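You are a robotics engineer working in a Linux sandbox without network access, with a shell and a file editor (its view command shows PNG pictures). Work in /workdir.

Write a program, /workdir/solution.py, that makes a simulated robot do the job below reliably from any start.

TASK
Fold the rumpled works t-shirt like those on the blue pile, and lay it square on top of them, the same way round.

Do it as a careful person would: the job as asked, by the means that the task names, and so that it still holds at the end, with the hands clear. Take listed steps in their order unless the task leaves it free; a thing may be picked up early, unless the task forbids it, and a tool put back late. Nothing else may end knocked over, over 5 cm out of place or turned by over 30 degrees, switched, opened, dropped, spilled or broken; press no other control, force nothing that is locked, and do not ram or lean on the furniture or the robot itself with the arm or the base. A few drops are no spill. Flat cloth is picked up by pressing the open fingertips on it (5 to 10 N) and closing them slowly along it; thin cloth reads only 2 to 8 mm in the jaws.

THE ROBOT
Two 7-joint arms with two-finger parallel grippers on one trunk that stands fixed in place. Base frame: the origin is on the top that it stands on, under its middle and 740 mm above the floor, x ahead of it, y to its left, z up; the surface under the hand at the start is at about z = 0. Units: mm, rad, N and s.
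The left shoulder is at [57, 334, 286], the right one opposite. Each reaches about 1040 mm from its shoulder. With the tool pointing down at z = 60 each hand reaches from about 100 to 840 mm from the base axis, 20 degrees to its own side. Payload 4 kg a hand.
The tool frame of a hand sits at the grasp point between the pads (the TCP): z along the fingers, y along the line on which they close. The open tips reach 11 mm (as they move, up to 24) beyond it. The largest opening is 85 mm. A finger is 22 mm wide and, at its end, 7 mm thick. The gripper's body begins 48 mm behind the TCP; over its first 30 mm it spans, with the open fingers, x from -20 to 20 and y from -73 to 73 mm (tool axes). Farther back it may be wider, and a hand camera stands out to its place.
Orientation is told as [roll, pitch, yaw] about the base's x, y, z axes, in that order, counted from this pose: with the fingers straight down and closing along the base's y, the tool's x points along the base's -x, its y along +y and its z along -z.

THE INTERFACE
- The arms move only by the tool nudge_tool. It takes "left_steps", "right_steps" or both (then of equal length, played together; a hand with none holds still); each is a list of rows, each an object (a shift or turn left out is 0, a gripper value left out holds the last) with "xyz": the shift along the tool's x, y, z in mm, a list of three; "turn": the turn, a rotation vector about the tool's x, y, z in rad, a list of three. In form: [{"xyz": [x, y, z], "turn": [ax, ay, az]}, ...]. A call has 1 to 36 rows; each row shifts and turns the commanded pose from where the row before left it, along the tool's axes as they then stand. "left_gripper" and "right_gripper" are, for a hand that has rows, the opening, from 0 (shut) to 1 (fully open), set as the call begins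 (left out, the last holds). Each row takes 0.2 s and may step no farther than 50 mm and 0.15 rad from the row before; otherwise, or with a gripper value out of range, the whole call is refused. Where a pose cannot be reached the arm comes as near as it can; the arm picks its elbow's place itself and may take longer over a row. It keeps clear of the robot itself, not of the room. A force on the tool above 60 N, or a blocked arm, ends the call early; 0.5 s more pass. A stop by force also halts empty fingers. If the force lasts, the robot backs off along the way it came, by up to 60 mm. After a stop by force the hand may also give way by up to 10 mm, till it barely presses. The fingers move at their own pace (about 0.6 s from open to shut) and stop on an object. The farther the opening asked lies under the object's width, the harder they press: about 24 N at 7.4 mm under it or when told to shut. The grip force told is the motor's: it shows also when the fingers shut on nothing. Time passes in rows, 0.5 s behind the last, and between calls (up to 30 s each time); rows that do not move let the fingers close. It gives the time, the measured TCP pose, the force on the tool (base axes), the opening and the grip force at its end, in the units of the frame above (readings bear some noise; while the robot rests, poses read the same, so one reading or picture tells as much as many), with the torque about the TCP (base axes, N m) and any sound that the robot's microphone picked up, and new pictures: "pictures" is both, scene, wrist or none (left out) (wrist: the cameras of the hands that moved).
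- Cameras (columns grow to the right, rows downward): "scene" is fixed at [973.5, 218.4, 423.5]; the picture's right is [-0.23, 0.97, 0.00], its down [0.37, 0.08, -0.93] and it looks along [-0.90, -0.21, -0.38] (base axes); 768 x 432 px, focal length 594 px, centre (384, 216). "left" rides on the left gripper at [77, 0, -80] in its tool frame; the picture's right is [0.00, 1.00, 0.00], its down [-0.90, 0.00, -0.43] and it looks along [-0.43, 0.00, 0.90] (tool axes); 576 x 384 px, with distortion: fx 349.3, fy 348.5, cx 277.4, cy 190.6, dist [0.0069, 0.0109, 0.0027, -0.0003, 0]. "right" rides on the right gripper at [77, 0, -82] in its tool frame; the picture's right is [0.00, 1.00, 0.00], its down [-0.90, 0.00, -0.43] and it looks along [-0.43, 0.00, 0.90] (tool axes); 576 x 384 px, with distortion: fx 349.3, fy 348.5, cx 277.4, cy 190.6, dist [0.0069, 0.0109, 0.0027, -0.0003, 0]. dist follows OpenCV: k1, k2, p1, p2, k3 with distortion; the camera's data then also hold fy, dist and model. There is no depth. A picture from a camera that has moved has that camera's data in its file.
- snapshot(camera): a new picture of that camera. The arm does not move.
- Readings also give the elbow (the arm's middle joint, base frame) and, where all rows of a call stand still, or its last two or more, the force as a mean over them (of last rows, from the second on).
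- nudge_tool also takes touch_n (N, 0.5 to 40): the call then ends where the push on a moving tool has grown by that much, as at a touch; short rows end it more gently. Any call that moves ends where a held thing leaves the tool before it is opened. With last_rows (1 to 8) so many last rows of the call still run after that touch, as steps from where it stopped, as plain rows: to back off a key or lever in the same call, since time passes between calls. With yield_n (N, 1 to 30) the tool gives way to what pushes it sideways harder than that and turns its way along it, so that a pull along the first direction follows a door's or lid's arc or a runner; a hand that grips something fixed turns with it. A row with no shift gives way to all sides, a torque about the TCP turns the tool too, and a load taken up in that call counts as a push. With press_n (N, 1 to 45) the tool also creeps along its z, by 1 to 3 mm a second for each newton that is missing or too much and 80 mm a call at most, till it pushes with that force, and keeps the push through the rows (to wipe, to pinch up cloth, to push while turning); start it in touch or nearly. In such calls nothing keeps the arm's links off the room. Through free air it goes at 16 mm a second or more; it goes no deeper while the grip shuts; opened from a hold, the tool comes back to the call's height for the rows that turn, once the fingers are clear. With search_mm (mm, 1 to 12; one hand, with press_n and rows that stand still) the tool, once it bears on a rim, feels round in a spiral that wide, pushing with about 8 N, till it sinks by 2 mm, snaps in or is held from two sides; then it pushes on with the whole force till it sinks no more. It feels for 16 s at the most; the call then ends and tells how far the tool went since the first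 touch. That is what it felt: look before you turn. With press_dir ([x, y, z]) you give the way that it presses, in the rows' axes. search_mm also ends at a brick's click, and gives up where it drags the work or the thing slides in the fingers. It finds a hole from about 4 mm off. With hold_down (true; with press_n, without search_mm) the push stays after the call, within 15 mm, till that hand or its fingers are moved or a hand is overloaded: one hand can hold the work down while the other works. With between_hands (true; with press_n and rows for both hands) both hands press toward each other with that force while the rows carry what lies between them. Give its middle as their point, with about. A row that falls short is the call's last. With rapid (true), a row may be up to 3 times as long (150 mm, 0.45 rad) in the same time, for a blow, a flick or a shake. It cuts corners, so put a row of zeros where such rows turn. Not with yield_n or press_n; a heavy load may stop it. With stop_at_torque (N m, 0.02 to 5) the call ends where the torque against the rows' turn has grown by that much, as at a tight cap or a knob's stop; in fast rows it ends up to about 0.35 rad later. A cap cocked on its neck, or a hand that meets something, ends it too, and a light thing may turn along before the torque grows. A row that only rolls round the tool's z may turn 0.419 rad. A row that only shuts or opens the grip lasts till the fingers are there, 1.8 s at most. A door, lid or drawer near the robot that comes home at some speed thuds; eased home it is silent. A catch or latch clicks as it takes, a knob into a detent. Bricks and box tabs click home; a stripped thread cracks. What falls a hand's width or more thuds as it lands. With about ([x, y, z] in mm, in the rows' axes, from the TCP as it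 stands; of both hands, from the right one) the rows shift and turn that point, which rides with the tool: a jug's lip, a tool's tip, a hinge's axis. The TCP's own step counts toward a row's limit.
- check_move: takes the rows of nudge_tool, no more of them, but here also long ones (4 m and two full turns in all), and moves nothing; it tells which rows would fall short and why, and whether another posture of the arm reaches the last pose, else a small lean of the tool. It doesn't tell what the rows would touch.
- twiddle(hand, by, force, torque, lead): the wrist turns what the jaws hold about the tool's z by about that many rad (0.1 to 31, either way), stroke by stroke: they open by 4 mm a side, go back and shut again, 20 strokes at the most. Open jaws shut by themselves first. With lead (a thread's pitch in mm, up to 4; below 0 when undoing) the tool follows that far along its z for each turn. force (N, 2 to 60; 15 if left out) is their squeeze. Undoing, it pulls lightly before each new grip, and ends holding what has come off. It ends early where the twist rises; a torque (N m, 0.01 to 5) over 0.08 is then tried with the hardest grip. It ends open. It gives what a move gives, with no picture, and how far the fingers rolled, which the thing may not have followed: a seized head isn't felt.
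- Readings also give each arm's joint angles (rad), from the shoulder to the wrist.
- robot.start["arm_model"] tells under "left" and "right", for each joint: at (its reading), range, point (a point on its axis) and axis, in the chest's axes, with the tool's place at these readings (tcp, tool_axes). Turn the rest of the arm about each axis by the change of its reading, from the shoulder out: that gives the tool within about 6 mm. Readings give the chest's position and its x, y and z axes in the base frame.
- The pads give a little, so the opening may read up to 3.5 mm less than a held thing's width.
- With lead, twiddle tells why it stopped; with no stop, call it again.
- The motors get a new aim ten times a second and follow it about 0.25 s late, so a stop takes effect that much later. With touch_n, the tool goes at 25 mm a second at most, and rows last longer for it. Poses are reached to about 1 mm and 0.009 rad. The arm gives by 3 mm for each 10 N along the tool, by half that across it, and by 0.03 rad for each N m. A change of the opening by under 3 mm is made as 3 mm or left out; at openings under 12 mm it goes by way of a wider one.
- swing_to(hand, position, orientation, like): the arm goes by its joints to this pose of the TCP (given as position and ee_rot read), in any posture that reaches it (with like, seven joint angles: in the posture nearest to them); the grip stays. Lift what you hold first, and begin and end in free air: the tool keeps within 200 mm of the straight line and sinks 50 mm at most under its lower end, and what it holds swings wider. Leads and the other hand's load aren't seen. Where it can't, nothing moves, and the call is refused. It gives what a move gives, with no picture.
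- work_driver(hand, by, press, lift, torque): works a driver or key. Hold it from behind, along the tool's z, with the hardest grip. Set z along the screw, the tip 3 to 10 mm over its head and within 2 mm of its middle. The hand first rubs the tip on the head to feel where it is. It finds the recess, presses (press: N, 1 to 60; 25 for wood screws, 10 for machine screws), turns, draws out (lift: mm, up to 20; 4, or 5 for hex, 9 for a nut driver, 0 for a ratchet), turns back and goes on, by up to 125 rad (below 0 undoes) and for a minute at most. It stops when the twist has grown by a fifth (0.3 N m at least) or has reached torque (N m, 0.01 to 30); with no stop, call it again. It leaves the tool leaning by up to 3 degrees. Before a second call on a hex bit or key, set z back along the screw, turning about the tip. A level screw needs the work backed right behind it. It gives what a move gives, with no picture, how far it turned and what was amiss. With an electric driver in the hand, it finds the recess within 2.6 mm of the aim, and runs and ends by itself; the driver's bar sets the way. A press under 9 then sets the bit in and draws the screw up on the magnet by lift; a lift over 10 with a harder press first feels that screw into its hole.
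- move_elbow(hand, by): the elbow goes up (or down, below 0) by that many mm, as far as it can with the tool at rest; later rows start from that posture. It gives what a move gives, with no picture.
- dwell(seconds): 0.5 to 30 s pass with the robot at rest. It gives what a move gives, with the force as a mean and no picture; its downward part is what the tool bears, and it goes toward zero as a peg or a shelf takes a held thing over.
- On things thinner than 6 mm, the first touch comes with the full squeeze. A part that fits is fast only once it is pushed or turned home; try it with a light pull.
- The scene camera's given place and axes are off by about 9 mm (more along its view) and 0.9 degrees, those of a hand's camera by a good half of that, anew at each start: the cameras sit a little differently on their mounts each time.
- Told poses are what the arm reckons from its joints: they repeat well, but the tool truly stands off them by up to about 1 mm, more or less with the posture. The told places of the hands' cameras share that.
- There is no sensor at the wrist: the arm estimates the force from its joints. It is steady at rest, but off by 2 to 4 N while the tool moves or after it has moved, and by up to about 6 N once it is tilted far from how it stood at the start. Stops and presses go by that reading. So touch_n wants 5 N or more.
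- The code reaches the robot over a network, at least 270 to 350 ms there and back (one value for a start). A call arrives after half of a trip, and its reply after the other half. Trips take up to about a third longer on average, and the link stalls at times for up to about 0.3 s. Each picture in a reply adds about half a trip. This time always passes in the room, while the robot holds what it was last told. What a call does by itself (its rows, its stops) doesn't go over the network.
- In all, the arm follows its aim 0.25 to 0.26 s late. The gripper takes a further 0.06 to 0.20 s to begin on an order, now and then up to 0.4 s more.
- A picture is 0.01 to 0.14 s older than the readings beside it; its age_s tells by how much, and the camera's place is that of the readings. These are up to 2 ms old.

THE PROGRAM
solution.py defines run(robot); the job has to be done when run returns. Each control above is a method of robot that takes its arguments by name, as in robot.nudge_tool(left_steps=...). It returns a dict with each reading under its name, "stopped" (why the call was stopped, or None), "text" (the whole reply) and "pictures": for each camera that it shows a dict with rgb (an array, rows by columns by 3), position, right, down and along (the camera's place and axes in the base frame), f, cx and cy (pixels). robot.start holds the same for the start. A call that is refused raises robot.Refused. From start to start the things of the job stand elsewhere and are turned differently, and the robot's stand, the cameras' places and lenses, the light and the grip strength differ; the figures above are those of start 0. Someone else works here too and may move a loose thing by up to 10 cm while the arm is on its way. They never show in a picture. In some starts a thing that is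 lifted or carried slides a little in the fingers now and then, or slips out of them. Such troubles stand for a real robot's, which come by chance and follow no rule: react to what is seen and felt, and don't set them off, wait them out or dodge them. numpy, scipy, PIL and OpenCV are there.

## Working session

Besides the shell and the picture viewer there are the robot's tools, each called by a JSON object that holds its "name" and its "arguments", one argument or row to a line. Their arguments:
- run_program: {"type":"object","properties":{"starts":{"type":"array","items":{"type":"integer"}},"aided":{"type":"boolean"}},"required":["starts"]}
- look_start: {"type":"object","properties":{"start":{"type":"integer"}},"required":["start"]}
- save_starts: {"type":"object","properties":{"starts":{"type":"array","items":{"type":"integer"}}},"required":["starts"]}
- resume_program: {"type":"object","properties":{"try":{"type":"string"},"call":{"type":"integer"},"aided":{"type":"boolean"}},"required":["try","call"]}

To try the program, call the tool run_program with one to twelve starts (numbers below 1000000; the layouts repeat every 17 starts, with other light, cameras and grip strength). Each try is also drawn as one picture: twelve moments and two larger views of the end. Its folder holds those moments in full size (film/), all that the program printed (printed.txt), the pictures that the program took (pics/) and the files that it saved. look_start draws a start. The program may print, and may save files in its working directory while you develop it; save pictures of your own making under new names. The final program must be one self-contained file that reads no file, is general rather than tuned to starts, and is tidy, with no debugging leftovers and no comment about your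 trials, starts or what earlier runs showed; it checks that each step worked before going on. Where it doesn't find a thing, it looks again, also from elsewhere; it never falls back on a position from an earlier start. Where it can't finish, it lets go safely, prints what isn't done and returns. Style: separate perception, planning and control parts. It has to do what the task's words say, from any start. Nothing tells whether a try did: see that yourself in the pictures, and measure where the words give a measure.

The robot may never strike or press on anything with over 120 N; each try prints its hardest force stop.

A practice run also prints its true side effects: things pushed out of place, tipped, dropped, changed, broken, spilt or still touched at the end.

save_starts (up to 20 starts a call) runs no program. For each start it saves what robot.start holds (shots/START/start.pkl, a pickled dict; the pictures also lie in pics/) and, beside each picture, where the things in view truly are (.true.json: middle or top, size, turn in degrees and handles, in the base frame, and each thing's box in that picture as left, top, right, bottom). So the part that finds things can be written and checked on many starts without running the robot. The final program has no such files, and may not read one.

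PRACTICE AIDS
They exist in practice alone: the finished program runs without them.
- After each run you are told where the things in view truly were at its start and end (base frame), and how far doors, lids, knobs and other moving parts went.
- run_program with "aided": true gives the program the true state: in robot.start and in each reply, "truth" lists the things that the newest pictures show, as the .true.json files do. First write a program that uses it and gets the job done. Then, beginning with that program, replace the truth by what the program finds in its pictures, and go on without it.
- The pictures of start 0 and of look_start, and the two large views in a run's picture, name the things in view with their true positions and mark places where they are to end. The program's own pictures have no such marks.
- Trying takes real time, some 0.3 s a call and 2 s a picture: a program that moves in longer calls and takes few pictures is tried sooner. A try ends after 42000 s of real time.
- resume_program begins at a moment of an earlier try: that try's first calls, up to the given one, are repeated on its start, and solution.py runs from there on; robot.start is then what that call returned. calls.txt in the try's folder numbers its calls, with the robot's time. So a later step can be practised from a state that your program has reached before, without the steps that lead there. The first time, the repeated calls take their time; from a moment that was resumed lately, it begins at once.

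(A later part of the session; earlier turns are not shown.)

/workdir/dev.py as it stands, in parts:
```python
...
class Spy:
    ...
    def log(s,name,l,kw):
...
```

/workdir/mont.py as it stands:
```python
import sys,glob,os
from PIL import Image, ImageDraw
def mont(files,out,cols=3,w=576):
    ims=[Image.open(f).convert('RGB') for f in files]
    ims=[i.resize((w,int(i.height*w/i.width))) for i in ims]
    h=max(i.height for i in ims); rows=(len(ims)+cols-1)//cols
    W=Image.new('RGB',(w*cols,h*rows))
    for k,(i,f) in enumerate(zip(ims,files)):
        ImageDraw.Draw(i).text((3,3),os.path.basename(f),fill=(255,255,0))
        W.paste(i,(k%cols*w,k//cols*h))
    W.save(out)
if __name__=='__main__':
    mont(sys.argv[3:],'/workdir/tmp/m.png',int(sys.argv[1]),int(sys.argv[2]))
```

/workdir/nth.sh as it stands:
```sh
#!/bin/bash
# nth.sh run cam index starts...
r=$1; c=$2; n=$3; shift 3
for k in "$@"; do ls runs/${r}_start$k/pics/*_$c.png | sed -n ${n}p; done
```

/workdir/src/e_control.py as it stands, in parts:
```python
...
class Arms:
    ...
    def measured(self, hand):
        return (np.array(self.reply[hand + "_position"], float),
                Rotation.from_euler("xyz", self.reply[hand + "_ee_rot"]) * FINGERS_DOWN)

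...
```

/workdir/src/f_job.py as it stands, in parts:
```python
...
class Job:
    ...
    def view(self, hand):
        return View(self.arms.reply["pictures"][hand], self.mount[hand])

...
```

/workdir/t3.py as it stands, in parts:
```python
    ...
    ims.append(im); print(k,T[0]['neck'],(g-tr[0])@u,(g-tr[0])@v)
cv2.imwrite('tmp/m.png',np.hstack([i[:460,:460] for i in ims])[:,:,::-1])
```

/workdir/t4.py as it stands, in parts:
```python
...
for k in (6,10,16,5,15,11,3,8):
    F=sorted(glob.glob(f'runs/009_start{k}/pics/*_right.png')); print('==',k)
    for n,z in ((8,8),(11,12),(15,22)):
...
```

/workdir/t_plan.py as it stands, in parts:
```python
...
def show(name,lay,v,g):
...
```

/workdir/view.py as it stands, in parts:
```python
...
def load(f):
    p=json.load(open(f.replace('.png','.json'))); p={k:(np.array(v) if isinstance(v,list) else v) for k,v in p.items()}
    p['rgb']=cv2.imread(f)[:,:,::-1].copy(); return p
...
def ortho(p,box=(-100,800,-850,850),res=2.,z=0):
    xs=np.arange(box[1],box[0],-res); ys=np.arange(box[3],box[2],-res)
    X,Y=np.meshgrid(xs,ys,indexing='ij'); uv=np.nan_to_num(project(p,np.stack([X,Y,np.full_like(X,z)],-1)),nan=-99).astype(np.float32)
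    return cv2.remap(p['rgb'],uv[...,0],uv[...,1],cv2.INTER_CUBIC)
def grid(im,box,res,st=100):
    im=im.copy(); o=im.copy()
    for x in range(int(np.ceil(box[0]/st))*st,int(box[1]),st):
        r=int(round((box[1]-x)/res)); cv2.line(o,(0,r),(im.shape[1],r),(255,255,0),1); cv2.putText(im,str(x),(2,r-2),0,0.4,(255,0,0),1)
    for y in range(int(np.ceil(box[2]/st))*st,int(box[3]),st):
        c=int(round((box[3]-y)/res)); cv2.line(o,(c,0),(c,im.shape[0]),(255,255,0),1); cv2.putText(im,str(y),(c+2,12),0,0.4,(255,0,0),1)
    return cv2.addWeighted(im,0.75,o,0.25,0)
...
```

```bash
cd /workdir; cat > show.sh <<'E'
#!/bin/bash
# show.sh run starts... : rows = after H, after flip, final
r=$1; shift; python3 - $r "$@" <<'P'
import sys,glob,re,cv2,numpy as np,view,lib
r=sys.argv[1]; cols=[]
for k in sys.argv[2:]:
    d=f'runs/{r}_start{k}'; R=[f for f in sorted(glob.glob(d+'/pics/*_right.png')) if view.load(f)['position'][2]>600]
    Lf=[f for f in sorted(glob.glob(d+'/pics/*_left.png')) if view.load(f)['position'][2]>600]
    m=re.search(r'layout (\d+)',open(d+'/log.txt').read()); lay=int(m.group(1)) if m else int(k)%17
    E,PY=lib.EDGE[lay],lib.PILEY[lay]; ims=[]
    for f,box,z,res in ((R[-2],(170,660,-420,260),8,2.56),(R[-1],(170,660,-420,260),12,2.56),(Lf[-1],(E-430,E+30,PY-200,PY+200),55,1.505)):
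        im=view.grid(view.ortho(view.load(f),box,res,z),box,res)
        if z==55:
            c=np.array([[E-208.5+a*181,PY+b*141] for a,b in ((1,1),(1,-1),(-1,-1),(-1,1))]); cv2.polylines(im,[np.c_[(box[3]-c[:,1])/res,(box[1]-c[:,0])/res].round().astype(np.int32)],True,(255,0,0),1)
        cv2.putText(im,k,(30,im.shape[0]-6),0,0.5,(255,0,0),1); ims.append(im[:,:265])
    cols.append(np.vstack(ims))
cv2.imwrite('tmp/m.png',np.hstack(cols)[:,:,::-1])
P
E
chmod +x show.sh; ./show.sh 015 0 9 13 3 4 8; for k in 0 9 13 3 4 8; do echo "== $k"; awk '/fold_in_half.lay.release/{c++} c>=2' runs/015_start$k/log.txt | grep -v "OFF\|travel\|panel z30\|inspect" | sed 's/ e\[[^]]*\] q[-0-9,]*//g' | cut -c1-170; done
```

```text
== 0
35 fold_in_half.lay.release[5] t=104.3 11:08:31  | l [313, 176, 133] F0 w30.4 | r [314, -275, 133] F0 w30.4
      cloth [[305, 185, 13], [290, -290, 4], [439, -283, 1], [421, 167, 4]] neck [258.0, -66.0, 2.0] top 35.0 c [449.0, -55.0, 7.0] size None
      panel z8 deg 0.2 collar 248 fold 605 len 357 left 180 right -291 w 471 neck -61 logo None full 0.85 True
      cloth [[305, 185, 13], [290, -290, 4], [439, -283, 1], [421, 167, 4]] neck [258.0, -66.0, 2.0] top 35.0 c [449.0, -55.0, 7.0] size None
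42 fold_first_side.take.pinch.move[5] t=130.4 11:09:38  | l [578, 186, 16] F6 w85.8 | r [385, 186, 15] F2 w85.1
43 fold_first_side.take.pinch[1] t=133.8 11:11:50  | l [581, 188, 25] F20 w22.4 | r [387, 189, 24] F13 w20.8
44 fold_first_side.take.pinch[1] t=134.9 11:12:42  | l [581, 188, 25] F36 w23.0 | r [387, 189, 24] F26 w21.1
45 fold_first_side.take.pinch[1] t=136.4 11:14:12  | l [581, 187, 25] F52 w24.0 | r [387, 190, 24] F39 w22.1
46 fold_first_side.take.pinch[1] t=137.6 11:15:02 stopped in row 1 (left hand): the force on the tool passed its limit at 69 N (the readings are from after the stop); the
    !! stopped in row 1 (left hand) the force on the tool passed its limit at 69 N (the readings are from after the stop); the commanded pose is now the measured one
47 fold_first_side.take.pinch[1] t=139.1 11:16:08  | l [580, 187, 30] F12 w5.1 | r [386, 188, 28] F8 w6.1
48 fold_first_side.lay.carry.move[8] t=141.6 11:17:55  | l [579, 5, 53] F0 w4.5 | r [382, 0, 53] F-1 w5.8
      cloth [[314, 40, 37], [316, -256, 4], [462, -250, 1], [412, 16, 22]] neck [271.0, -34.0, 2.0] top 67.0 c [460.0, -61.0, 13.0] size None
49 fold_first_side.lay.release[5] t=144.2 11:19:13  | l [579, -19, 143] F0 w30.4 | r [382, -24, 144] F0 w29.4
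      cloth [[290, -26, 20], [316, -256, 4], [462, -250, 1], [415, 21, 17]] neck [271.0, -34.0, 2.0] top 50.0 c [460.0, -63.0, 10.0] size None
      panel z12 deg 2.2 collar 259 fold 618 len 359 left 66 right -258 w 324 neck -36 logo None full 0.84 True
      cloth [[290, -26, 20], [316, -256, 4], [462, -250, 1], [415, 21, 17]] neck [271.0, -34.0, 2.0] top 50.0 c [460.0, -63.0, 10.0] size None
56 lay_on_pile.take.pinch.move[5] t=167.9 11:20:16  | l [585, 69, 28] F7 w57.3 | r [338, 83, 28] F6 w57.0
57 lay_on_pile.take.pinch[1] t=169.3 11:21:20  | l [586, 67, 32] F9 w19.8 | r [340, 84, 32] F12 w19.8
58 lay_on_pile.take.pinch[1] t=170.9 11:22:31  | l [586, 69, 34] F8 w7.0 | r [339, 84, 32] F7 w7.0
59 lay_on_pile.lay.carry.move[11] t=174.0 11:24:41  | l [582, 75, 389] F-2 w6.4 | r [338, 72, 388] F0 w6.7
      cloth [[295, 56, 266], [323, 67, 16], [480, -8, 1], [394, 20, 201]] neck [284.0, 91.0, 239.0] top 388.0 c [465.0, 68.0, 213.0] size None
60 lay_on_pile.lay.carry.move[17] t=178.3 11:27:34  | l [610, 500, 537] F-1 w6.4 | r [380, 464, 517] F0 w6.4
      cloth [[341, 470, 405], [369, 480, 160], [508, 500, 54], [434, 455, 330]] neck [325.0, 500.0, 385.0] top 537.0 c [507.0, 493.0, 355.0] size None
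61 lay_on_pile.lay.carry.move[9] t=181.4 11:29:27  | l [620, 643, 318] F0 w6.4 | r [373, 609, 292] F0 w6.4
      cloth [[338, 624, 184], [370, 616, 41], [506, 510, 40], [431, 611, 107]] neck [321.0, 661.0, 166.0] top 313.0 c [504.0, 639.0, 157.0] size None
62 lay_on_pile.lay.carry.move[10] t=184.5 11:31:47  | l [625, 419, 92] F0 w6.4 | r [380, 408, 90] F0 w6.1
      cloth [[340, 504, 41], [370, 610, 41], [506, 510, 40], [428, 558, 42]] neck [325.0, 548.0, 41.0] top 90.0 c [506.0, 535.0, 53.0] size None
63 lay_on_pile.lay.release[5] t=186.9 11:33:13  | l [625, 409, 182] F1 w30.4 | r [380, 398, 180] F-1 w30.1
      cloth [[340, 504, 41], [370, 610, 41], [506, 510, 40], [428, 558, 42]] neck [325.0, 549.0, 41.0] top 84.0 c [506.0, 535.0, 52.0] size None
      panel z44 deg -4.9 collar 249 fold 621 len 372 left 725 right 439 w 286 neck 556 logo [510.2 567.1] full 0.90 True
      cloth [[340, 504, 41], [370, 610, 41], [506, 510, 40], [428, 558, 42]] neck [325.0, 549.0, 41.0] top 84.0 c [506.0, 535.0, 52.0] size None
== 9
32 fold_in_half.lay.release[5] t=103.4 11:09:17  | l [294, 175, 133] F-3 w30.0 | r [296, -274, 133] F0 w30.3
      cloth [[283, 182, 2], [282, -277, 3], [446, -299, 1], [438, 144, 1]] neck [249.0, -62.0, 2.0] top 35.0 c [436.0, -59.0, 8.0] size None
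      panel z8 deg 1.5 collar 236 fold 592 len 356 left 165 right -303 w 468 neck -66 logo None full 0.85 True
      cloth [[283, 182, 2], [282, -277, 3], [446, -299, 1], [438, 144, 1]] neck [249.0, -62.0, 2.0] top 35.0 c [436.0, -59.0, 8.0] size None
39 fold_first_side.take.pinch.move[5] t=129.6 11:10:24  | l [559, 170, 25] F6 w56.7 | r [370, 166, 24] F5 w56.4
40 fold_first_side.take.pinch[1] t=131.3 11:11:29  | l [562, 168, 29] F9 w18.3 | r [372, 166, 27] F11 w16.5
41 fold_first_side.take.pinch[1] t=132.3 11:12:16  | l [561, 169, 28] F19 w18.9 | r [371, 167, 27] F17 w16.5
42 fold_first_side.take.pinch[1] t=133.9 11:13:40  | l [561, 171, 28] F18 w3.9 | r [371, 167, 27] F14 w8.4
43 fold_first_side.lay.carry.move[8] t=136.3 11:15:21  | l [563, 12, 47] F1 w3.6 | r [370, 1, 50] F2 w4.5
      cloth [[315, 54, 41], [295, -262, 3], [457, -292, 1], [405, 71, 32]] neck [254.0, -51.0, 2.0] top 55.0 c [443.0, -71.0, 13.0] size None
44 fold_first_side.lay.carry.move[1] t=137.6 11:16:11  | l [565, 9, 56] F-1 w3.6 | r [371, 1, 56] F1 w4.5
      cloth [[316, 54, 43], [295, -262, 3], [457, -292, 1], [406, 70, 33]] neck [254.0, -51.0, 2.0] top 58.0 c [444.0, -72.0, 13.0] size None
45 fold_first_side.lay.release[5] t=140.1 11:17:27  | l [565, -16, 146] F-2 w29.7 | r [371, -24, 146] F2 w30.3
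      cloth [[313, 51, 39], [295, -262, 3], [457, -292, 1], [407, 76, 30]] neck [255.0, -50.0, 2.0] top 53.0 c [444.0, -70.0, 12.0] size None
      panel z12 deg 2.7 collar 241 fold 597 len 357 left 53 right -291 w 344 neck -58 logo None full 0.80 True
      cloth [[313, 51, 39], [295, -262, 3], [457, -292, 1], [407, 76, 30]] neck [255.0, -50.0, 2.0] top 53.0 c [444.0, -70.0, 12.0] size None
52 lay_on_pile.take.pinch.move[5] t=165.4 11:18:44  | l [564, 60, 29] F6 w57.3 | r [314, 72, 28] F8 w56.7
53 lay_on_pile.take.pinch[1] t=167.1 11:19:48  | l [566, 60, 34] F12 w19.5 | r [316, 73, 33] F15 w18.9
54 lay_on_pile.take.pinch[1] t=168.1 11:20:32  | l [566, 60, 33] F22 w20.1 | r [316, 73, 32] F28 w19.2
55 lay_on_pile.take.pinch[1] t=169.8 11:22:00  | l [565, 61, 33] F17 w8.1 | r [316, 74, 31] F21 w8.1
56 lay_on_pile.lay.carry.move[11] t=172.8 11:24:13  | l [561, 67, 387] F-2 w7.2 | r [314, 62, 388] F-1 w7.2
      cloth [[312, 63, 362], [290, 42, 10], [422, -62, 2], [409, 70, 386]] neck [261.0, 77.0, 236.0] top 405.0 c [443.0, 57.0, 220.0] size None
57 lay_on_pile.lay.carry.move[1] t=174.1 11:25:04  | l [561, 67, 395] F-2 w7.2 | r [314, 63, 394] F1 w7.2
      cloth [[312, 64, 368], [292, 44, 16], [421, -59, 2], [408, 71, 392]] neck [262.0, 77.0, 242.0] top 411.0 c [445.0, 57.0, 227.0] size None
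58 lay_on_pile.lay.carry.move[17] t=178.5 11:28:11  | l [509, 497, 544] F0 w7.2 | r [280, 465, 530] F0 w6.9
      cloth [[274, 484, 512], [257, 469, 166], [388, 515, 50], [388, 427, 392]] neck [225.0, 489.0, 392.0] top 543.0 c [408.0, 493.0, 364.0] size None
59 lay_on_pile.lay.carry.move[9] t=181.5 11:30:14  | l [517, 637, 323] F0 w7.2 | r [274, 610, 305] F2 w6.9
      cloth [[271, 632, 290], [255, 580, 41], [388, 518, 40], [387, 598, 162]] neck [220.0, 656.0, 172.0] top 316.0 c [406.0, 634.0, 167.0] size None
60 lay_on_pile.lay.carry.move[10] t=184.6 11:32:34  | l [525, 407, 91] F2 w7.2 | r [281, 401, 90] F0 w6.0
      cloth [[251, 435, 41], [255, 580, 41], [388, 517, 40], [386, 496, 42]] neck [226.0, 537.0, 43.0] top 96.0 c [408.0, 520.0, 54.0] size None
61 lay_on_pile.lay.release[5] t=187.2 11:33:59  | l [524, 398, 182] F-1 w30.0 | r [281, 390, 180] F0 w30.0
      cloth [[251, 435, 41], [255, 580, 41], [388, 517, 40], [386, 496, 41]] neck [226.0, 539.0, 41.0] top 90.0 c [408.0, 520.0, 53.0] size None
      panel z44 deg -0.9 collar 193 fold 557 len 364 left 684 right 385 w 299 neck 531 logo [446.7 544.3] full 0.91 True
      cloth [[251, 435, 41], [255, 580, 41], [388, 517, 40], [386, 496, 41]] neck [226.0, 539.0, 41.0] top 90.0 c [408.0, 520.0, 53.0] size None
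== 13
32 fold_in_half.lay.release[5] t=102.3 11:08:25  | l [311, 175, 133] F-1 w30.4 | r [312, -275, 133] F0 w30.4
      cloth [[307, 181, 3], [302, -288, 12], [416, -288, 1], [453, 142, 1]] neck [246.0, -50.0, 2.0] top 37.0 c [442.0, -57.0, 8.0] size None
      panel z8 deg -0.6 collar 238 fold 603 len 365 left 188 right -286 w 474 neck -43 logo None full 0.85 True
      cloth [[307, 181, 3], [302, -288, 12], [416, -288, 1], [453, 142, 1]] neck [246.0, -50.0, 2.0] top 37.0 c [442.0, -57.0, 8.0] size None
39 fold_first_side.take.pinch.move[5] t=127.8 11:09:33  | l [577, 170, 24] F3 w56.4 | r [378, 173, 24] F3 w56.4
40 fold_first_side.take.pinch[1] t=129.4 11:10:24  | l [579, 168, 29] F10 w17.2 | r [379, 173, 28] F7 w18.4
41 fold_first_side.take.pinch[1] t=130.4 11:10:59  | l [579, 168, 28] F19 w17.7 | r [380, 174, 28] F18 w18.4
42 fold_first_side.take.pinch[1] t=131.9 11:12:18  | l [578, 170, 28] F15 w6.0 | r [379, 174, 28] F13 w3.7
43 fold_first_side.lay.carry.move[7] t=134.1 11:14:18  | l [575, 16, 48] F1 w5.3 | r [372, 13, 50] F0 w3.2
      cloth [[310, 48, 31], [313, -270, 13], [422, -278, 1], [480, 139, 1]] neck [249.0, -33.0, 2.0] top 53.0 c [449.0, -59.0, 10.0] size None
44 fold_first_side.lay.carry.move[1] t=135.3 11:15:04  | l [576, 13, 56] F0 w5.3 | r [372, 14, 55] F-1 w3.2
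      cloth [[310, 48, 30], [312, -270, 13], [422, -278, 1], [481, 137, 1]] neck [249.0, -33.0, 2.0] top 61.0 c [449.0, -60.0, 10.0] size None
45 fold_first_side.lay.release[5] t=137.8 11:16:18  | l [576, -11, 146] F0 w30.4 | r [371, -12, 146] F0 w30.4
      cloth [[301, 38, 36], [312, -270, 13], [422, -278, 1], [481, 137, 1]] neck [249.0, -33.0, 2.0] top 48.0 c [449.0, -60.0, 9.0] size None
      panel z12 deg -0.4 collar 242 fold 607 len 366 left 80 right -262 w 342 neck -27 logo None full 0.80 True
      cloth [[301, 38, 36], [312, -270, 13], [422, -278, 1], [481, 137, 1]] neck [249.0, -33.0, 2.0] top 48.0 c [449.0, -60.0, 9.0] size None
52 lay_on_pile.take.pinch.move[5] t=160.7 11:17:24  | l [576, 58, 29] F5 w56.8 | r [337, 126, 25] F0 w56.4
53 lay_on_pile.take.pinch[1] t=162.3 11:18:26  | l [578, 57, 33] F11 w19.6 | r [338, 126, 28] F4 w16.1
54 lay_on_pile.take.pinch[1] t=163.3 11:19:05  | l [578, 57, 32] F19 w20.0 | r [338, 126, 28] F7 w16.1
55 lay_on_pile.take.pinch[1] t=164.6 11:19:47  | l [578, 58, 32] F29 w20.5 | r [338, 127, 28] F9 w16.3
56 lay_on_pile.take.pinch[1] t=166.1 11:20:49  | l [577, 60, 32] F26 w8.5 | r [337, 126, 28] F6 w7.1
57 lay_on_pile.lay.carry.move[11] t=169.3 11:22:50  | l [574, 64, 394] F-1 w6.9 | r [336, 114, 402] F-1 w4.4
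      cloth [[458, 67, 116], [351, 43, 9], [444, -40, 1], [444, 131, 263]] neck [279.0, 106.0, 230.0] top 400.0 c [482.0, 72.0, 202.0] size None
58 lay_on_pile.lay.carry.move[1] t=170.6 11:23:31  | l [573, 68, 408] F-1 w6.9 | r [337, 113, 407] F0 w4.4
      cloth [[478, 71, 122], [381, 39, 12], [448, -31, 1], [448, 129, 271]] neck [284.0, 106.0, 234.0] top 405.0 c [489.0, 73.0, 211.0] size None
59 lay_on_pile.lay.carry.move[16] t=174.8 11:26:03  | l [563, 458, 564] F-2 w6.9 | r [342, 420, 550] F-1 w3.9
      cloth [[510, 453, 259], [503, 419, 98], [467, 455, 54], [429, 496, 428]] neck [289.0, 432.0, 385.0] top 565.0 c [501.0, 452.0, 358.0] size None
60 lay_on_pile.lay.carry.move[9] t=177.5 11:27:48  | l [574, 597, 347] F0 w6.9 | r [337, 565, 329] F0 w3.9
      cloth [[504, 617, 49], [507, 476, 61], [467, 479, 40], [434, 634, 215]] neck [286.0, 597.0, 164.0] top 344.0 c [499.0, 595.0, 164.0] size None
61 lay_on_pile.lay.carry.move[10] t=180.6 11:30:03  | l [581, 341, 92] F0 w6.9 | r [340, 335, 91] F-1 w3.9
      cloth [[509, 590, 54], [507, 470, 51], [467, 479, 40], [431, 463, 61]] neck [287.0, 484.0, 41.0] top 96.0 c [499.0, 479.0, 58.0] size None
62 lay_on_pile.lay.release[5] t=182.9 11:31:38  | l [580, 331, 183] F0 w29.7 | r [340, 325, 181] F-2 w29.9
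      cloth [[508, 591, 53], [508, 471, 51], [467, 479, 40], [434, 463, 60]] neck [286.0, 487.0, 41.0] top 95.0 c [499.0, 479.0, 55.0] size None
      panel z44 deg -8.1 collar 173 fold 556 len 384 left 714 right 391 w 324 neck 572 logo [446.3 547.2] full 0.87 True
      cloth [[508, 591, 53], [508, 471, 51], [467, 479, 40], [434, 463, 60]] neck [286.0, 487.0, 41.0] top 95.0 c [499.0, 479.0, 55.0] size None
== 3
35 fold_in_half.lay.release[5] t=105.5 11:09:49  | l [313, 154, 133] F0 w30.4 | r [314, -296, 133] F0 w30.0
      cloth [[303, 165, 2], [307, -301, 2], [468, -317, 1], [450, 131, 1]] neck [255.0, -81.0, 2.0] top 39.0 c [448.0, -78.0, 8.0] size None
      panel z8 deg 0.9 collar 246 fold 601 len 355 left 155 right -318 w 474 neck -87 logo None full 0.85 True
      cloth [[303, 165, 2], [307, -301, 2], [468, -317, 1], [450, 131, 1]] neck [255.0, -81.0, 2.0] top 39.0 c [448.0, -78.0, 8.0] size None
42 fold_first_side.take.pinch.move[5] t=130.3 11:10:57  | l [571, 153, 26] F7 w56.7 | r [382, 151, 24] F5 w56.5
43 fold_first_side.take.pinch[1] t=131.8 11:11:58  | l [573, 152, 30] F12 w18.1 | r [383, 152, 28] F10 w18.1
44 fold_first_side.take.pinch[1] t=132.8 11:12:40  | l [573, 152, 29] F25 w18.5 | r [383, 152, 28] F18 w18.1
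45 fold_first_side.take.pinch[1] t=133.8 11:13:36  | l [573, 151, 29] F34 w18.9 | r [383, 152, 27] F27 w18.1
46 fold_first_side.take.pinch[1] t=134.9 11:14:25  | l [573, 150, 29] F44 w19.5 | r [383, 152, 27] F34 w18.5
47 fold_first_side.take.pinch[1] t=136.4 11:15:35  | l [573, 152, 29] F41 w6.1 | r [383, 151, 27] F31 w4.0
48 fold_first_side.lay.carry.move[8] t=138.9 11:17:33  | l [572, -23, 35] F10 w3.6 | r [377, -38, 38] F3 w4.0
      cloth [[366, 0, 30], [314, -287, 2], [471, -314, 1], [394, 22, 26]] neck [256.0, -67.0, 2.0] top 50.0 c [450.0, -99.0, 11.0] size None
49 fold_first_side.lay.carry.move[1] t=140.3 11:18:42  | l [573, -28, 48] F0 w3.6 | r [380, -35, 56] F0 w4.0
      cloth [[368, 4, 31], [313, -288, 2], [471, -316, 1], [397, 23, 26]] neck [257.0, -67.0, 2.0] top 60.0 c [451.0, -101.0, 13.0] size None
50 fold_first_side.lay.release[5] t=142.5 11:19:41  | l [573, -52, 139] F0 w29.6 | r [380, -59, 146] F0 w30.0
      cloth [[369, 0, 30], [313, -288, 2], [470, -316, 1], [397, 25, 26]] neck [257.0, -67.0, 2.0] top 50.0 c [451.0, -100.0, 12.0] size None
      panel z12 deg 0.9 collar 248 fold 605 len 357 left 36 right -299 w 335 neck -74 logo None full 0.85 True
      cloth [[369, 0, 30], [313, -288, 2], [470, -316, 1], [397, 25, 26]] neck [257.0, -67.0, 2.0] top 50.0 c [451.0, -100.0, 12.0] size None
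57 lay_on_pile.take.pinch.move[5] t=165.7 11:20:59  | l [573, 26, 29] F7 w56.7 | r [325, 36, 28] F7 w56.5
58 lay_on_pile.take.pinch[1] t=167.1 11:22:03  | l [575, 24, 34] F10 w18.9 | r [327, 36, 31] F15 w18.9
59 lay_on_pile.take.pinch[1] t=168.2 11:22:47  | l [575, 25, 33] F21 w19.1 | r [327, 37, 31] F23 w19.1
60 lay_on_pile.take.pinch[1] t=169.2 11:23:36  | l [575, 26, 32] F30 w19.5 | r [326, 37, 30] F34 w19.1
61 lay_on_pile.take.pinch[1] t=170.8 11:25:08  | l [574, 28, 33] F27 w8.0 | r [326, 37, 30] F29 w8.0
62 lay_on_pile.lay.carry.move[11] t=173.8 11:27:43  | l [574, 36, 375] F-1 w7.1 | r [326, 24, 380] F0 w8.0
      cloth [[334, -26, 316], [283, 17, 35], [451, -29, 1], [434, -26, 244]] neck [263.0, 36.0, 253.0] top 397.0 c [445.0, 17.0, 215.0] size None
63 lay_on_pile.lay.carry.move[1] t=175.0 11:28:32  | l [571, 36, 391] F-2 w7.1 | r [325, 28, 391] F0 w8.0
      cloth [[333, -22, 327], [290, 20, 44], [454, -25, 1], [434, -24, 256]] neck [264.0, 41.0, 263.0] top 408.0 c [446.0, 18.0, 227.0] size None
64 lay_on_pile.lay.carry.move[15] t=179.1 11:31:04  | l [609, 364, 540] F0 w6.7 | r [374, 325, 532] F0 w7.6
      cloth [[375, 292, 463], [349, 347, 190], [457, 341, 57], [493, 300, 388]] neck [318.0, 357.0, 408.0] top 547.0 c [500.0, 343.0, 370.0] size None
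65 lay_on_pile.lay.carry.move[9] t=181.9 11:32:54  | l [618, 500, 321] F0 w6.7 | r [371, 471, 311] F2 w7.6
      cloth [[371, 442, 240], [344, 479, 41], [456, 356, 41], [489, 452, 164]] neck [313.0, 507.0, 188.0] top 325.0 c [496.0, 487.0, 170.0] size None
66 lay_on_pile.lay.carry.move[10] t=185.1 11:35:01  | l [625, 264, 92] F2 w6.7 | r [373, 260, 91] F1 w7.6
      cloth [[389, 286, 41], [343, 475, 41], [457, 356, 40], [486, 353, 52]] neck [316.0, 370.0, 41.0] top 108.0 c [496.0, 370.0, 54.0] size None
67 lay_on_pile.lay.release[5] t=188.2 11:37:17  | l [625, 255, 181] F1 w30.0 | r [373, 250, 181] F1 w29.6
      cloth [[389, 286, 41], [343, 475, 41], [457, 356, 40], [487, 353, 51]] neck [315.0, 372.0, 41.0] top 92.0 c [496.0, 368.0, 51.0] size None
      panel z44 deg 2.6 collar 314 fold 670 len 356 left 498 right 208 w 289 neck 356 logo [560.1 356. ] full 0.88 True
      cloth [[389, 286, 41], [343, 475, 41], [457, 356, 40], [487, 353, 51]] neck [315.0, 372.0, 41.0] top 92.0 c [496.0, 368.0, 51.0] size None
== 4
38 fold_in_half.lay.release[5] t=112.1 11:07:35  | l [295, 157, 134] F-2 w30.4 | r [298, -296, 134] F0 w30.0
      cloth [[279, 166, 2], [299, -317, 2], [428, -352, 1], [444, 130, 1]] neck [233.0, -75.0, 2.0] top 35.0 c [426.0, -81.0, 8.0] size None
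      panel z8 deg -0.5 collar 225 fold 589 len 364 left 175 right -316 w 491 neck -75 logo None full 0.84 True
      cloth [[279, 166, 2], [299, -317, 2], [428, -352, 1], [444, 130, 1]] neck [233.0, -75.0, 2.0] top 35.0 c [426.0, -81.0, 8.0] size None
45 fold_first_side.take.pinch.move[5] t=136.2 11:08:39  | l [562, 149, 24] F4 w56.8 | r [365, 152, 24] F5 w56.4
46 fold_first_side.take.pinch[1] t=137.7 11:09:29  | l [565, 147, 28] F9 w18.4 | r [366, 151, 28] F11 w16.4
47 fold_first_side.take.pinch[1] t=139.2 11:10:33  | l [563, 148, 29] F4 w4.4 | r [366, 152, 28] F7 w3.6
48 fold_first_side.lay.carry.move[8] t=141.6 11:12:21  | l [562, -27, 56] F0 w4.4 | r [360, -27, 56] F0 w3.6
      cloth [[282, 14, 22], [300, -294, 2], [420, -347, 1], [384, 46, 32]] neck [235.0, -52.0, 2.0] top 60.0 c [429.0, -96.0, 13.0] size None
49 fold_first_side.lay.release[5] t=144.7 11:14:14  | l [562, -51, 145] F0 w30.4 | r [360, -51, 146] F-1 w29.6
      cloth [[280, 11, 27], [300, -294, 2], [420, -347, 1], [385, 52, 30]] neck [235.0, -52.0, 2.0] top 58.0 c [429.0, -95.0, 12.0] size None
      panel z12 deg -1.3 collar 230 fold 595 len 364 left 51 right -282 w 333 neck -47 logo None full 0.81 True
      cloth [[280, 11, 27], [300, -294, 2], [420, -347, 1], [385, 52, 30]] neck [235.0, -52.0, 2.0] top 58.0 c [429.0, -95.0, 12.0] size None
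56 lay_on_pile.take.pinch.move[5] t=168.0 11:15:25  | l [564, 21, 28] F5 w56.8 | r [324, 48, 28] F8 w56.8
57 lay_on_pile.take.pinch[1] t=169.4 11:16:32  | l [565, 19, 32] F10 w19.6 | r [326, 50, 33] F15 w19.2
58 lay_on_pile.take.pinch[1] t=170.4 11:17:25  | l [565, 19, 32] F18 w19.6 | r [326, 50, 32] F26 w19.6
59 lay_on_pile.take.pinch[1] t=172.3 11:19:20  | l [565, 23, 32] F15 w7.6 | r [325, 48, 32] F22 w8.8
60 lay_on_pile.lay.carry.move[10] t=175.1 11:21:22  | l [562, 28, 379] F-2 w6.4 | r [325, 40, 379] F-1 w7.6
      cloth [[274, 21, 264], [312, 16, 10], [393, -76, 1], [384, 44, 377]] neck [252.0, 45.0, 246.0] top 393.0 c [438.0, 26.0, 221.0] size None
61 lay_on_pile.lay.carry.move[15] t=179.0 11:23:44  | l [518, 358, 531] F0 w6.4 | r [291, 327, 520] F-2 w7.2
      cloth [[246, 330, 402], [286, 328, 157], [383, 357, 50], [352, 288, 354]] neck [218.0, 348.0, 392.0] top 533.0 c [406.0, 347.0, 354.0] size None
62 lay_on_pile.lay.carry.move[9] t=181.9 11:25:55  | l [522, 497, 313] F0 w6.4 | r [287, 473, 298] F-2 w7.2
      cloth [[241, 482, 180], [292, 429, 41], [382, 357, 41], [351, 441, 130]] neck [213.0, 506.0, 173.0] top 314.0 c [402.0, 490.0, 156.0] size None
63 lay_on_pile.lay.carry.move[1] t=183.0 11:26:45  | l [521, 498, 315] F-2 w6.4 | r [288, 473, 306] F-3 w7.2
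      cloth [[241, 478, 189], [292, 429, 41], [382, 357, 41], [348, 435, 138]] neck [215.0, 503.0, 180.0] top 316.0 c [402.0, 489.0, 160.0] size None
64 lay_on_pile.lay.carry.move[9] t=185.8 11:28:58  | l [529, 272, 92] F0 w6.4 | r [289, 268, 92] F0 w7.2
      cloth [[246, 339, 41], [292, 428, 40], [383, 356, 40], [353, 359, 40]] neck [215.0, 380.0, 41.0] top 94.0 c [403.0, 379.0, 54.0] size None
65 lay_on_pile.lay.release[5] t=188.2 11:30:32  | l [529, 263, 183] F0 w30.4 | r [289, 258, 182] F-1 w30.0
      cloth [[246, 341, 41], [292, 428, 40], [383, 356, 40], [353, 359, 40]] neck [214.0, 382.0, 41.0] top 88.0 c [403.0, 379.0, 53.0] size None
      panel z44 deg -3.2 collar 177 fold 545 len 368 left 557 right 269 w 288 neck 393 logo [428.9 396.7] full 0.88 True
      cloth [[246, 341, 41], [292, 428, 40], [383, 356, 40], [353, 359, 40]] neck [214.0, 382.0, 41.0] top 88.0 c [403.0, 379.0, 53.0] size None
== 8
35 fold_in_half.lay.release[5] t=104.7 11:08:09  | l [312, 175, 134] F-2 w29.9 | r [311, -274, 134] F-1 w29.9
      cloth [[310, 187, 8], [304, -286, 4], [442, -284, 1], [437, 147, 1]] neck [264.0, -56.0, 2.0] top 34.0 c [452.0, -56.0, 7.0] size None
      panel z8 deg 0.0 collar 252 fold 608 len 356 left 181 right -293 w 474 neck -52 logo None full 0.85 True
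      cloth [[310, 187, 8], [304, -286, 4], [442, -284, 1], [437, 147, 1]] neck [264.0, -56.0, 2.0] top 34.0 c [452.0, -56.0, 7.0] size None
42 fold_first_side.take.pinch.move[5] t=128.6 11:09:17  | l [580, 179, 21] F6 w71.3 | r [390, 179, 20] F3 w70.8
43 fold_first_side.take.pinch[1] t=130.6 11:10:19  | l [583, 177, 28] F14 w17.2 | r [393, 181, 28] F11 w17.2
44 fold_first_side.take.pinch[1] t=132.2 11:11:15  | l [583, 176, 26] F25 w19.6 | r [393, 181, 27] F23 w17.6
45 fold_first_side.take.pinch[1] t=133.7 11:12:23  | l [583, 178, 26] F36 w21.1 | r [393, 180, 27] F35 w18.5
46 fold_first_side.take.pinch[1] t=134.7 11:13:16  | l [583, 179, 25] F46 w23.1 | r [392, 183, 23] F41 w24.9
47 fold_first_side.take.pinch[1] t=136.3 11:14:44  | l [583, 183, 28] F42 w5.3 | r [391, 182, 24] F32 w17.6
48 fold_first_side.lay.carry.move[8] t=138.7 11:16:36  | l [576, 19, 33] F7 w4.0 | r [379, 6, 33] F4 w4.8
      cloth [[360, 54, 33], [317, -266, 2], [454, -269, 1], [420, 34, 18]] neck [263.0, -46.0, 2.0] top 50.0 c [453.0, -72.0, 10.0] size None
49 fold_first_side.lay.carry.move[1] t=140.0 11:17:42  | l [580, 13, 51] F0 w4.0 | r [385, 8, 53] F-1 w4.8
      cloth [[360, 59, 33], [316, -267, 2], [453, -271, 1], [427, 32, 25]] neck [264.0, -45.0, 2.0] top 63.0 c [455.0, -74.0, 12.0] size None
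50 fold_first_side.lay.release[5] t=142.4 11:18:55  | l [580, -12, 141] F-2 w29.9 | r [386, -14, 144] F1 w29.7
      cloth [[363, 52, 40], [316, -267, 2], [453, -271, 1], [426, 38, 20]] neck [265.0, -44.0, 2.0] top 52.0 c [455.0, -73.0, 11.0] size None
      panel z12 deg 1.8 collar 254 fold 611 len 357 left 66 right -284 w 350 neck -51 logo None full 0.86 True
      cloth [[363, 52, 40], [316, -267, 2], [453, -271, 1], [426, 38, 20]] neck [265.0, -44.0, 2.0] top 52.0 c [455.0, -73.0, 11.0] size None
57 lay_on_pile.take.pinch.move[5] t=164.4 11:19:58  | l [578, 67, 29] F6 w57.2 | r [329, 73, 30] F8 w56.8
58 lay_on_pile.take.pinch[1] t=165.8 11:20:57  | l [579, 65, 33] F8 w19.6 | r [331, 73, 33] F14 w19.6
59 lay_on_pile.take.pinch[1] t=166.8 11:21:43  | l [579, 66, 32] F20 w20.0 | r [330, 74, 32] F28 w20.0
60 lay_on_pile.take.pinch[1] t=168.4 11:22:55  | l [579, 69, 32] F16 w8.8 | r [330, 76, 32] F21 w8.8
61 lay_on_pile.lay.carry.move[11] t=171.4 11:25:30  | l [574, 77, 389] F-2 w6.8 | r [328, 60, 388] F-1 w7.9
      cloth [[351, 55, 380], [313, 55, 9], [447, 34, 1], [450, -5, 260]] neck [278.0, 81.0, 239.0] top 389.0 c [453.0, 57.0, 208.0] size None
62 lay_on_pile.lay.carry.move[15] t=175.3 11:28:31  | l [607, 411, 542] F-2 w6.8 | r [376, 368, 529] F-1 w7.7
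      cloth [[397, 369, 521], [363, 397, 161], [470, 424, 46], [474, 327, 380]] neck [320.0, 398.0, 391.0] top 543.0 c [500.0, 397.0, 355.0] size None
63 lay_on_pile.lay.carry.move[9] t=178.1 11:30:17  | l [614, 551, 325] F0 w6.8 | r [370, 515, 308] F0 w7.3
      cloth [[392, 516, 300], [361, 486, 41], [471, 426, 40], [468, 480, 156]] neck [314.0, 556.0, 173.0] top 321.0 c [496.0, 536.0, 160.0] size None
64 lay_on_pile.lay.carry.move[10] t=181.2 11:32:40  | l [621, 311, 86] F1 w6.8 | r [371, 300, 83] F0 w7.3
      cloth [[401, 286, 41], [361, 485, 40], [471, 426, 40], [478, 385, 40]] neck [315.0, 442.0, 41.0] top 85.0 c [498.0, 428.0, 53.0] size None
65 lay_on_pile.lay.release[5] t=184.4 11:33:58  | l [621, 301, 175] F0 w29.9 | r [372, 290, 173] F1 w29.9
      cloth [[401, 286, 41], [361, 486, 40], [471, 426, 40], [478, 385, 40]] neck [314.0, 443.0, 41.0] top 83.0 c [497.0, 428.0, 53.0] size None
      panel z44 deg -1.2 collar 290 fold 646 len 356 left 589 right 303 w 286 neck 443 logo [534.5 457.3] full 0.92 True
      cloth [[401, 286, 41], [361, 486, 40], [471, 426, 40], [478, 385, 40]] neck [314.0, 443.0, 41.0] top 83.0 c [497.0, 428.0, 53.0] size None
```

View /workdir/tmp/m.png

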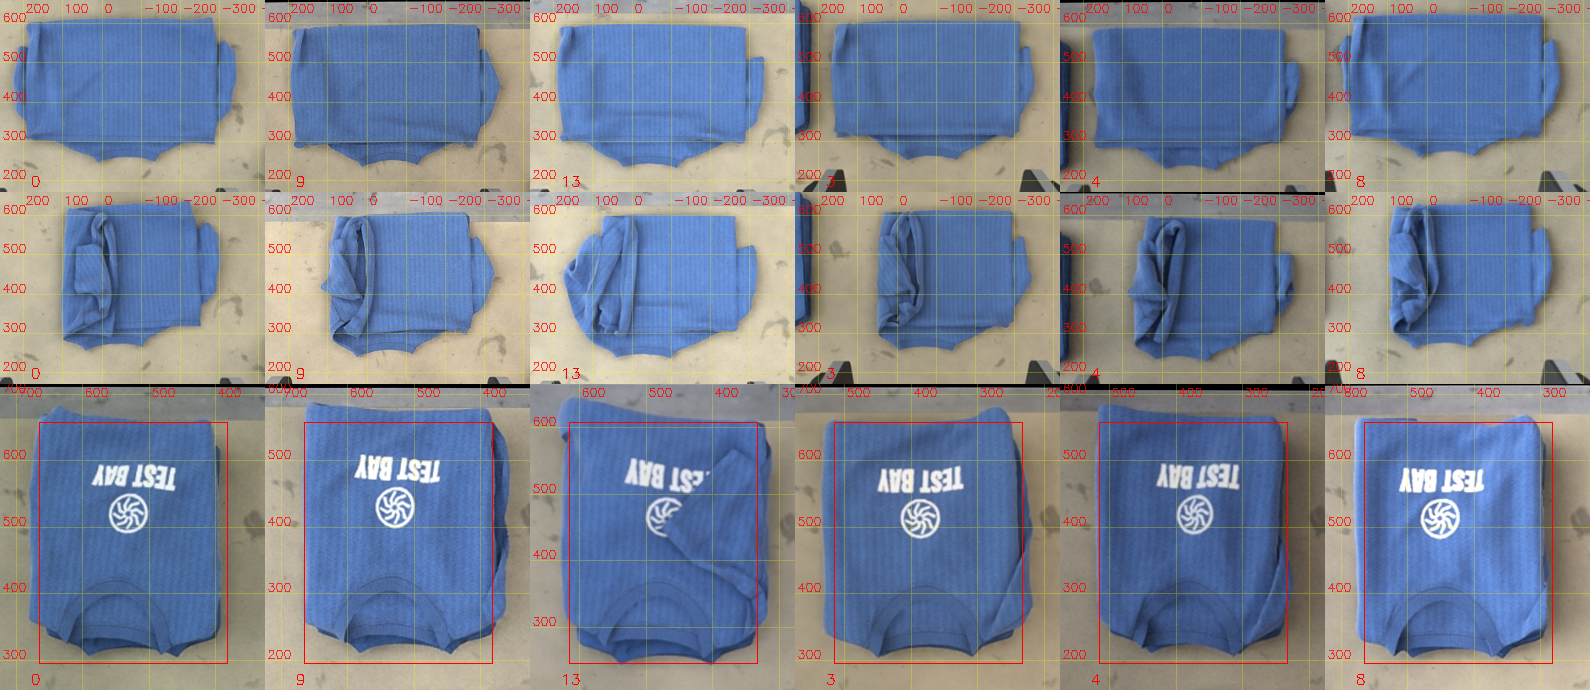

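```bash
cd /workdir && F=""; for k in 0 8 9 13 3 4; do ls runs/015_start$k/pics/*_scene.png | xargs -n1 basename | tr '\n' ' '; echo;  F="$F $(./nth.sh 015 scene 3 $k) $(./nth.sh 015 scene 4 $k)"; grep -A1 "fold_in_half.lay.carry" runs/015_start$k/log.txt | grep cloth | cut -c1-120; done; python3 mont.py 4 400 $F
```

```text
000_scene.png 044_scene.png 045_scene.png 046_scene.png 047_scene.png 066_scene.png 079_scene.png 080_scene.png 081_scene.png 082_scene.png 091_scene.png 
      cloth [[386, 189, 377], [383, -295, 382], [435, -30, 22], [502, -21, 14]] neck [500.0, 102.0, 6.0] top 391.0 c [42
      cloth [[254, 190, 704], [249, -294, 707], [327, -280, 169], [334, 174, 174]] neck [288.0, -58.0, 63.0] top 716.0 c
      cloth [[597, 190, 283], [595, -294, 290], [451, -281, 1], [439, 161, 5]] neck [273.0, -63.0, 2.0] top 298.0 c [520
      cloth [[321, 189, 18], [322, -293, 24], [439, -283, 1], [421, 167, 4]] neck [258.0, -66.0, 2.0] top 36.0 c [449.0,
000_scene.png 043_scene.png 044_scene.png 045_scene.png 046_scene.png 064_scene.png 065_scene.png 079_scene.png 080_scene.png 081_scene.png 082_scene.png 091_scene.png 
      cloth [[385, 186, 377], [384, -288, 376], [452, -35, 22], [516, -26, 14]] neck [507.0, 86.0, 10.0] top 391.0 c [43
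      cloth [[255, 187, 704], [254, -289, 703], [298, -269, 164], [299, 186, 161]] neck [252.0, -54.0, 65.0] top 716.0 c
      cloth [[597, 186, 286], [596, -288, 285], [448, -283, 1], [447, 146, 1]] neck [272.0, -55.0, 2.0] top 300.0 c [518
      cloth [[320, 185, 18], [319, -288, 18], [442, -284, 1], [436, 147, 1]] neck [264.0, -56.0, 2.0] top 34.0 c [452.0,
000_scene.png 041_scene.png 042_scene.png 043_scene.png 044_scene.png 060_scene.png 061_scene.png 076_scene.png 077_scene.png 078_scene.png 079_scene.png 080_scene.png 089_scene.png 
      cloth [[386, 189, 373], [384, -286, 379], [393, -23, 21], [456, -2, 13]] neck [441.0, 106.0, 7.0] top 394.0 c [389
      cloth [[242, 190, 702], [237, -286, 706], [316, -293, 172], [283, 206, 166]] neck [236.0, -53.0, 67.0] top 717.0 c
      cloth [[580, 189, 282], [580, -286, 289], [456, -294, 1], [454, 145, 1]] neck [263.0, -60.0, 2.0] top 301.0 c [506
      cloth [[302, 189, 14], [304, -286, 21], [446, -299, 1], [438, 144, 1]] neck [249.0, -63.0, 2.0] top 34.0 c [436.0,
000_scene.png 040_scene.png 041_scene.png 042_scene.png 043_scene.png 059_scene.png 060_scene.png 076_scene.png 077_scene.png 078_scene.png 079_scene.png 080_scene.png 089_scene.png 
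      cloth [[386, 183, 369], [383, -290, 381], [387, -19, 23], [454, -4, 14]] neck [426.0, 114.0, 14.0] top 395.0 c [38
      cloth [[260, 184, 700], [252, -291, 708], [286, -292, 156], [287, 215, 166]] neck [249.0, -42.0, 62.0] top 719.0 c
      cloth [[597, 184, 278], [596, -290, 290], [432, -285, 1], [469, 144, 1]] neck [266.0, -49.0, 2.0] top 305.0 c [514
      cloth [[319, 183, 11], [320, -290, 23], [416, -288, 1], [453, 142, 1]] neck [246.0, -50.0, 2.0] top 37.0 c [442.0,
000_scene.png 043_scene.png 044_scene.png 045_scene.png 046_scene.png 064_scene.png 065_scene.png 081_scene.png 082_scene.png 083_scene.png 084_scene.png 085_scene.png 094_scene.png 
      cloth [[383, 170, 380], [384, -308, 378], [449, -52, 22], [513, -58, 13]] neck [521.0, 60.0, 7.0] top 393.0 c [433
      cloth [[251, 171, 705], [253, -309, 705], [321, -373, 185], [314, 167, 164]] neck [251.0, -75.0, 65.0] top 717.0 c
      cloth [[595, 169, 286], [597, -308, 284], [475, -315, 1], [463, 129, 1]] neck [264.0, -79.0, 2.0] top 298.0 c [516
      cloth [[320, 170, 20], [322, -309, 18], [468, -317, 1], [450, 131, 1]] neck [255.0, -81.0, 2.0] top 40.0 c [448.0,
000_scene.png 047_scene.png 048_scene.png 049_scene.png 050_scene.png 064_scene.png 079_scene.png 080_scene.png 081_scene.png 082_scene.png 083_scene.png 092_scene.png 
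      cloth [[385, 171, 376], [381, -317, 389], [358, -72, 20], [422, -66, 14]] neck [413.0, 39.0, 15.0] top 392.0 c [37
      cloth [[240, 172, 704], [230, -318, 711], [224, -353, 165], [266, 194, 165]] neck [237.0, -72.0, 65.0] top 716.0 c
      cloth [[580, 171, 286], [578, -317, 297], [443, -348, 1], [458, 129, 1]] neck [249.0, -74.0, 2.0] top 301.0 c [498
      cloth [[303, 171, 17], [305, -316, 30], [428, -352, 1], [444, 130, 1]] neck [233.0, -75.0, 2.0] top 34.0 c [426.0,
```

View /workdir/tmp/m.png

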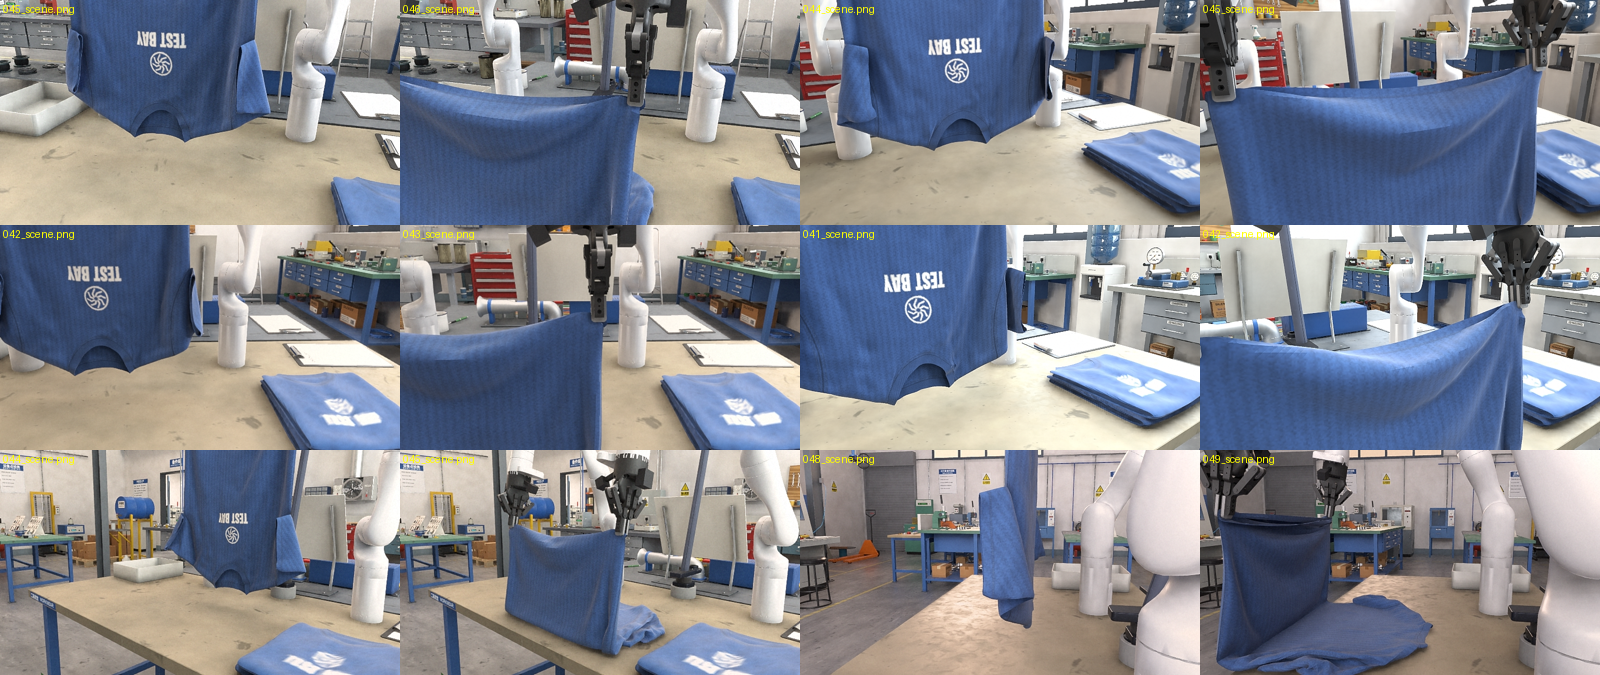

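```bash
cd /workdir && python3 - <<'E'
import glob,view,cv2,numpy as np
rows=[]
for k in (0,8,9,13,3,4):
    d=f'runs/015_start{k}'; R=sorted(glob.glob(d+'/pics/*_right.png')); hi=[f for f in R if view.load(f)['position'][2]>600]
    f=R[R.index(hi[-2])+1]; print(k,f,view.load(f)['position'])
    off=-20 if k in(3,4) else 0
    box=(220,640,20+off,260+off)
    a=view.grid(view.ortho(view.load(hi[-2]),box,0.95,12),box,0.95,50); b=view.grid(view.ortho(view.load(hi[-1]),(220,640,-60+off,180+off),0.95,15),(220,640,-60+off,180+off),0.95,50)
    g=np.vstack([a,b]).astype(np.float32); m=np.median(g[150:300,150:240],(0,1)); g=np.clip((g/m-1)*2.2*128+128,0,255).astype(np.uint8)
    rows.append(cv2.cvtColor(cv2.cvtColor(g,cv2.COLOR_RGB2GRAY),cv2.COLOR_GRAY2RGB))
cv2.imwrite('tmp/m.png',np.hstack(rows))
E
```

```text
0 runs/015_start0/pics/057_right.png [461.1 187.4 193.4]
8 runs/015_start8/pics/056_right.png [467.1 180.1 198.8]
9 runs/015_start9/pics/054_right.png [446.3 167.3 201.4]
13 runs/015_start13/pics/053_right.png [453.9 172.9 202.1]
3 runs/015_start3/pics/056_right.png [458.9 151.2 202. ]
4 runs/015_start4/pics/060_right.png [442.6 151.1 201.4]
```

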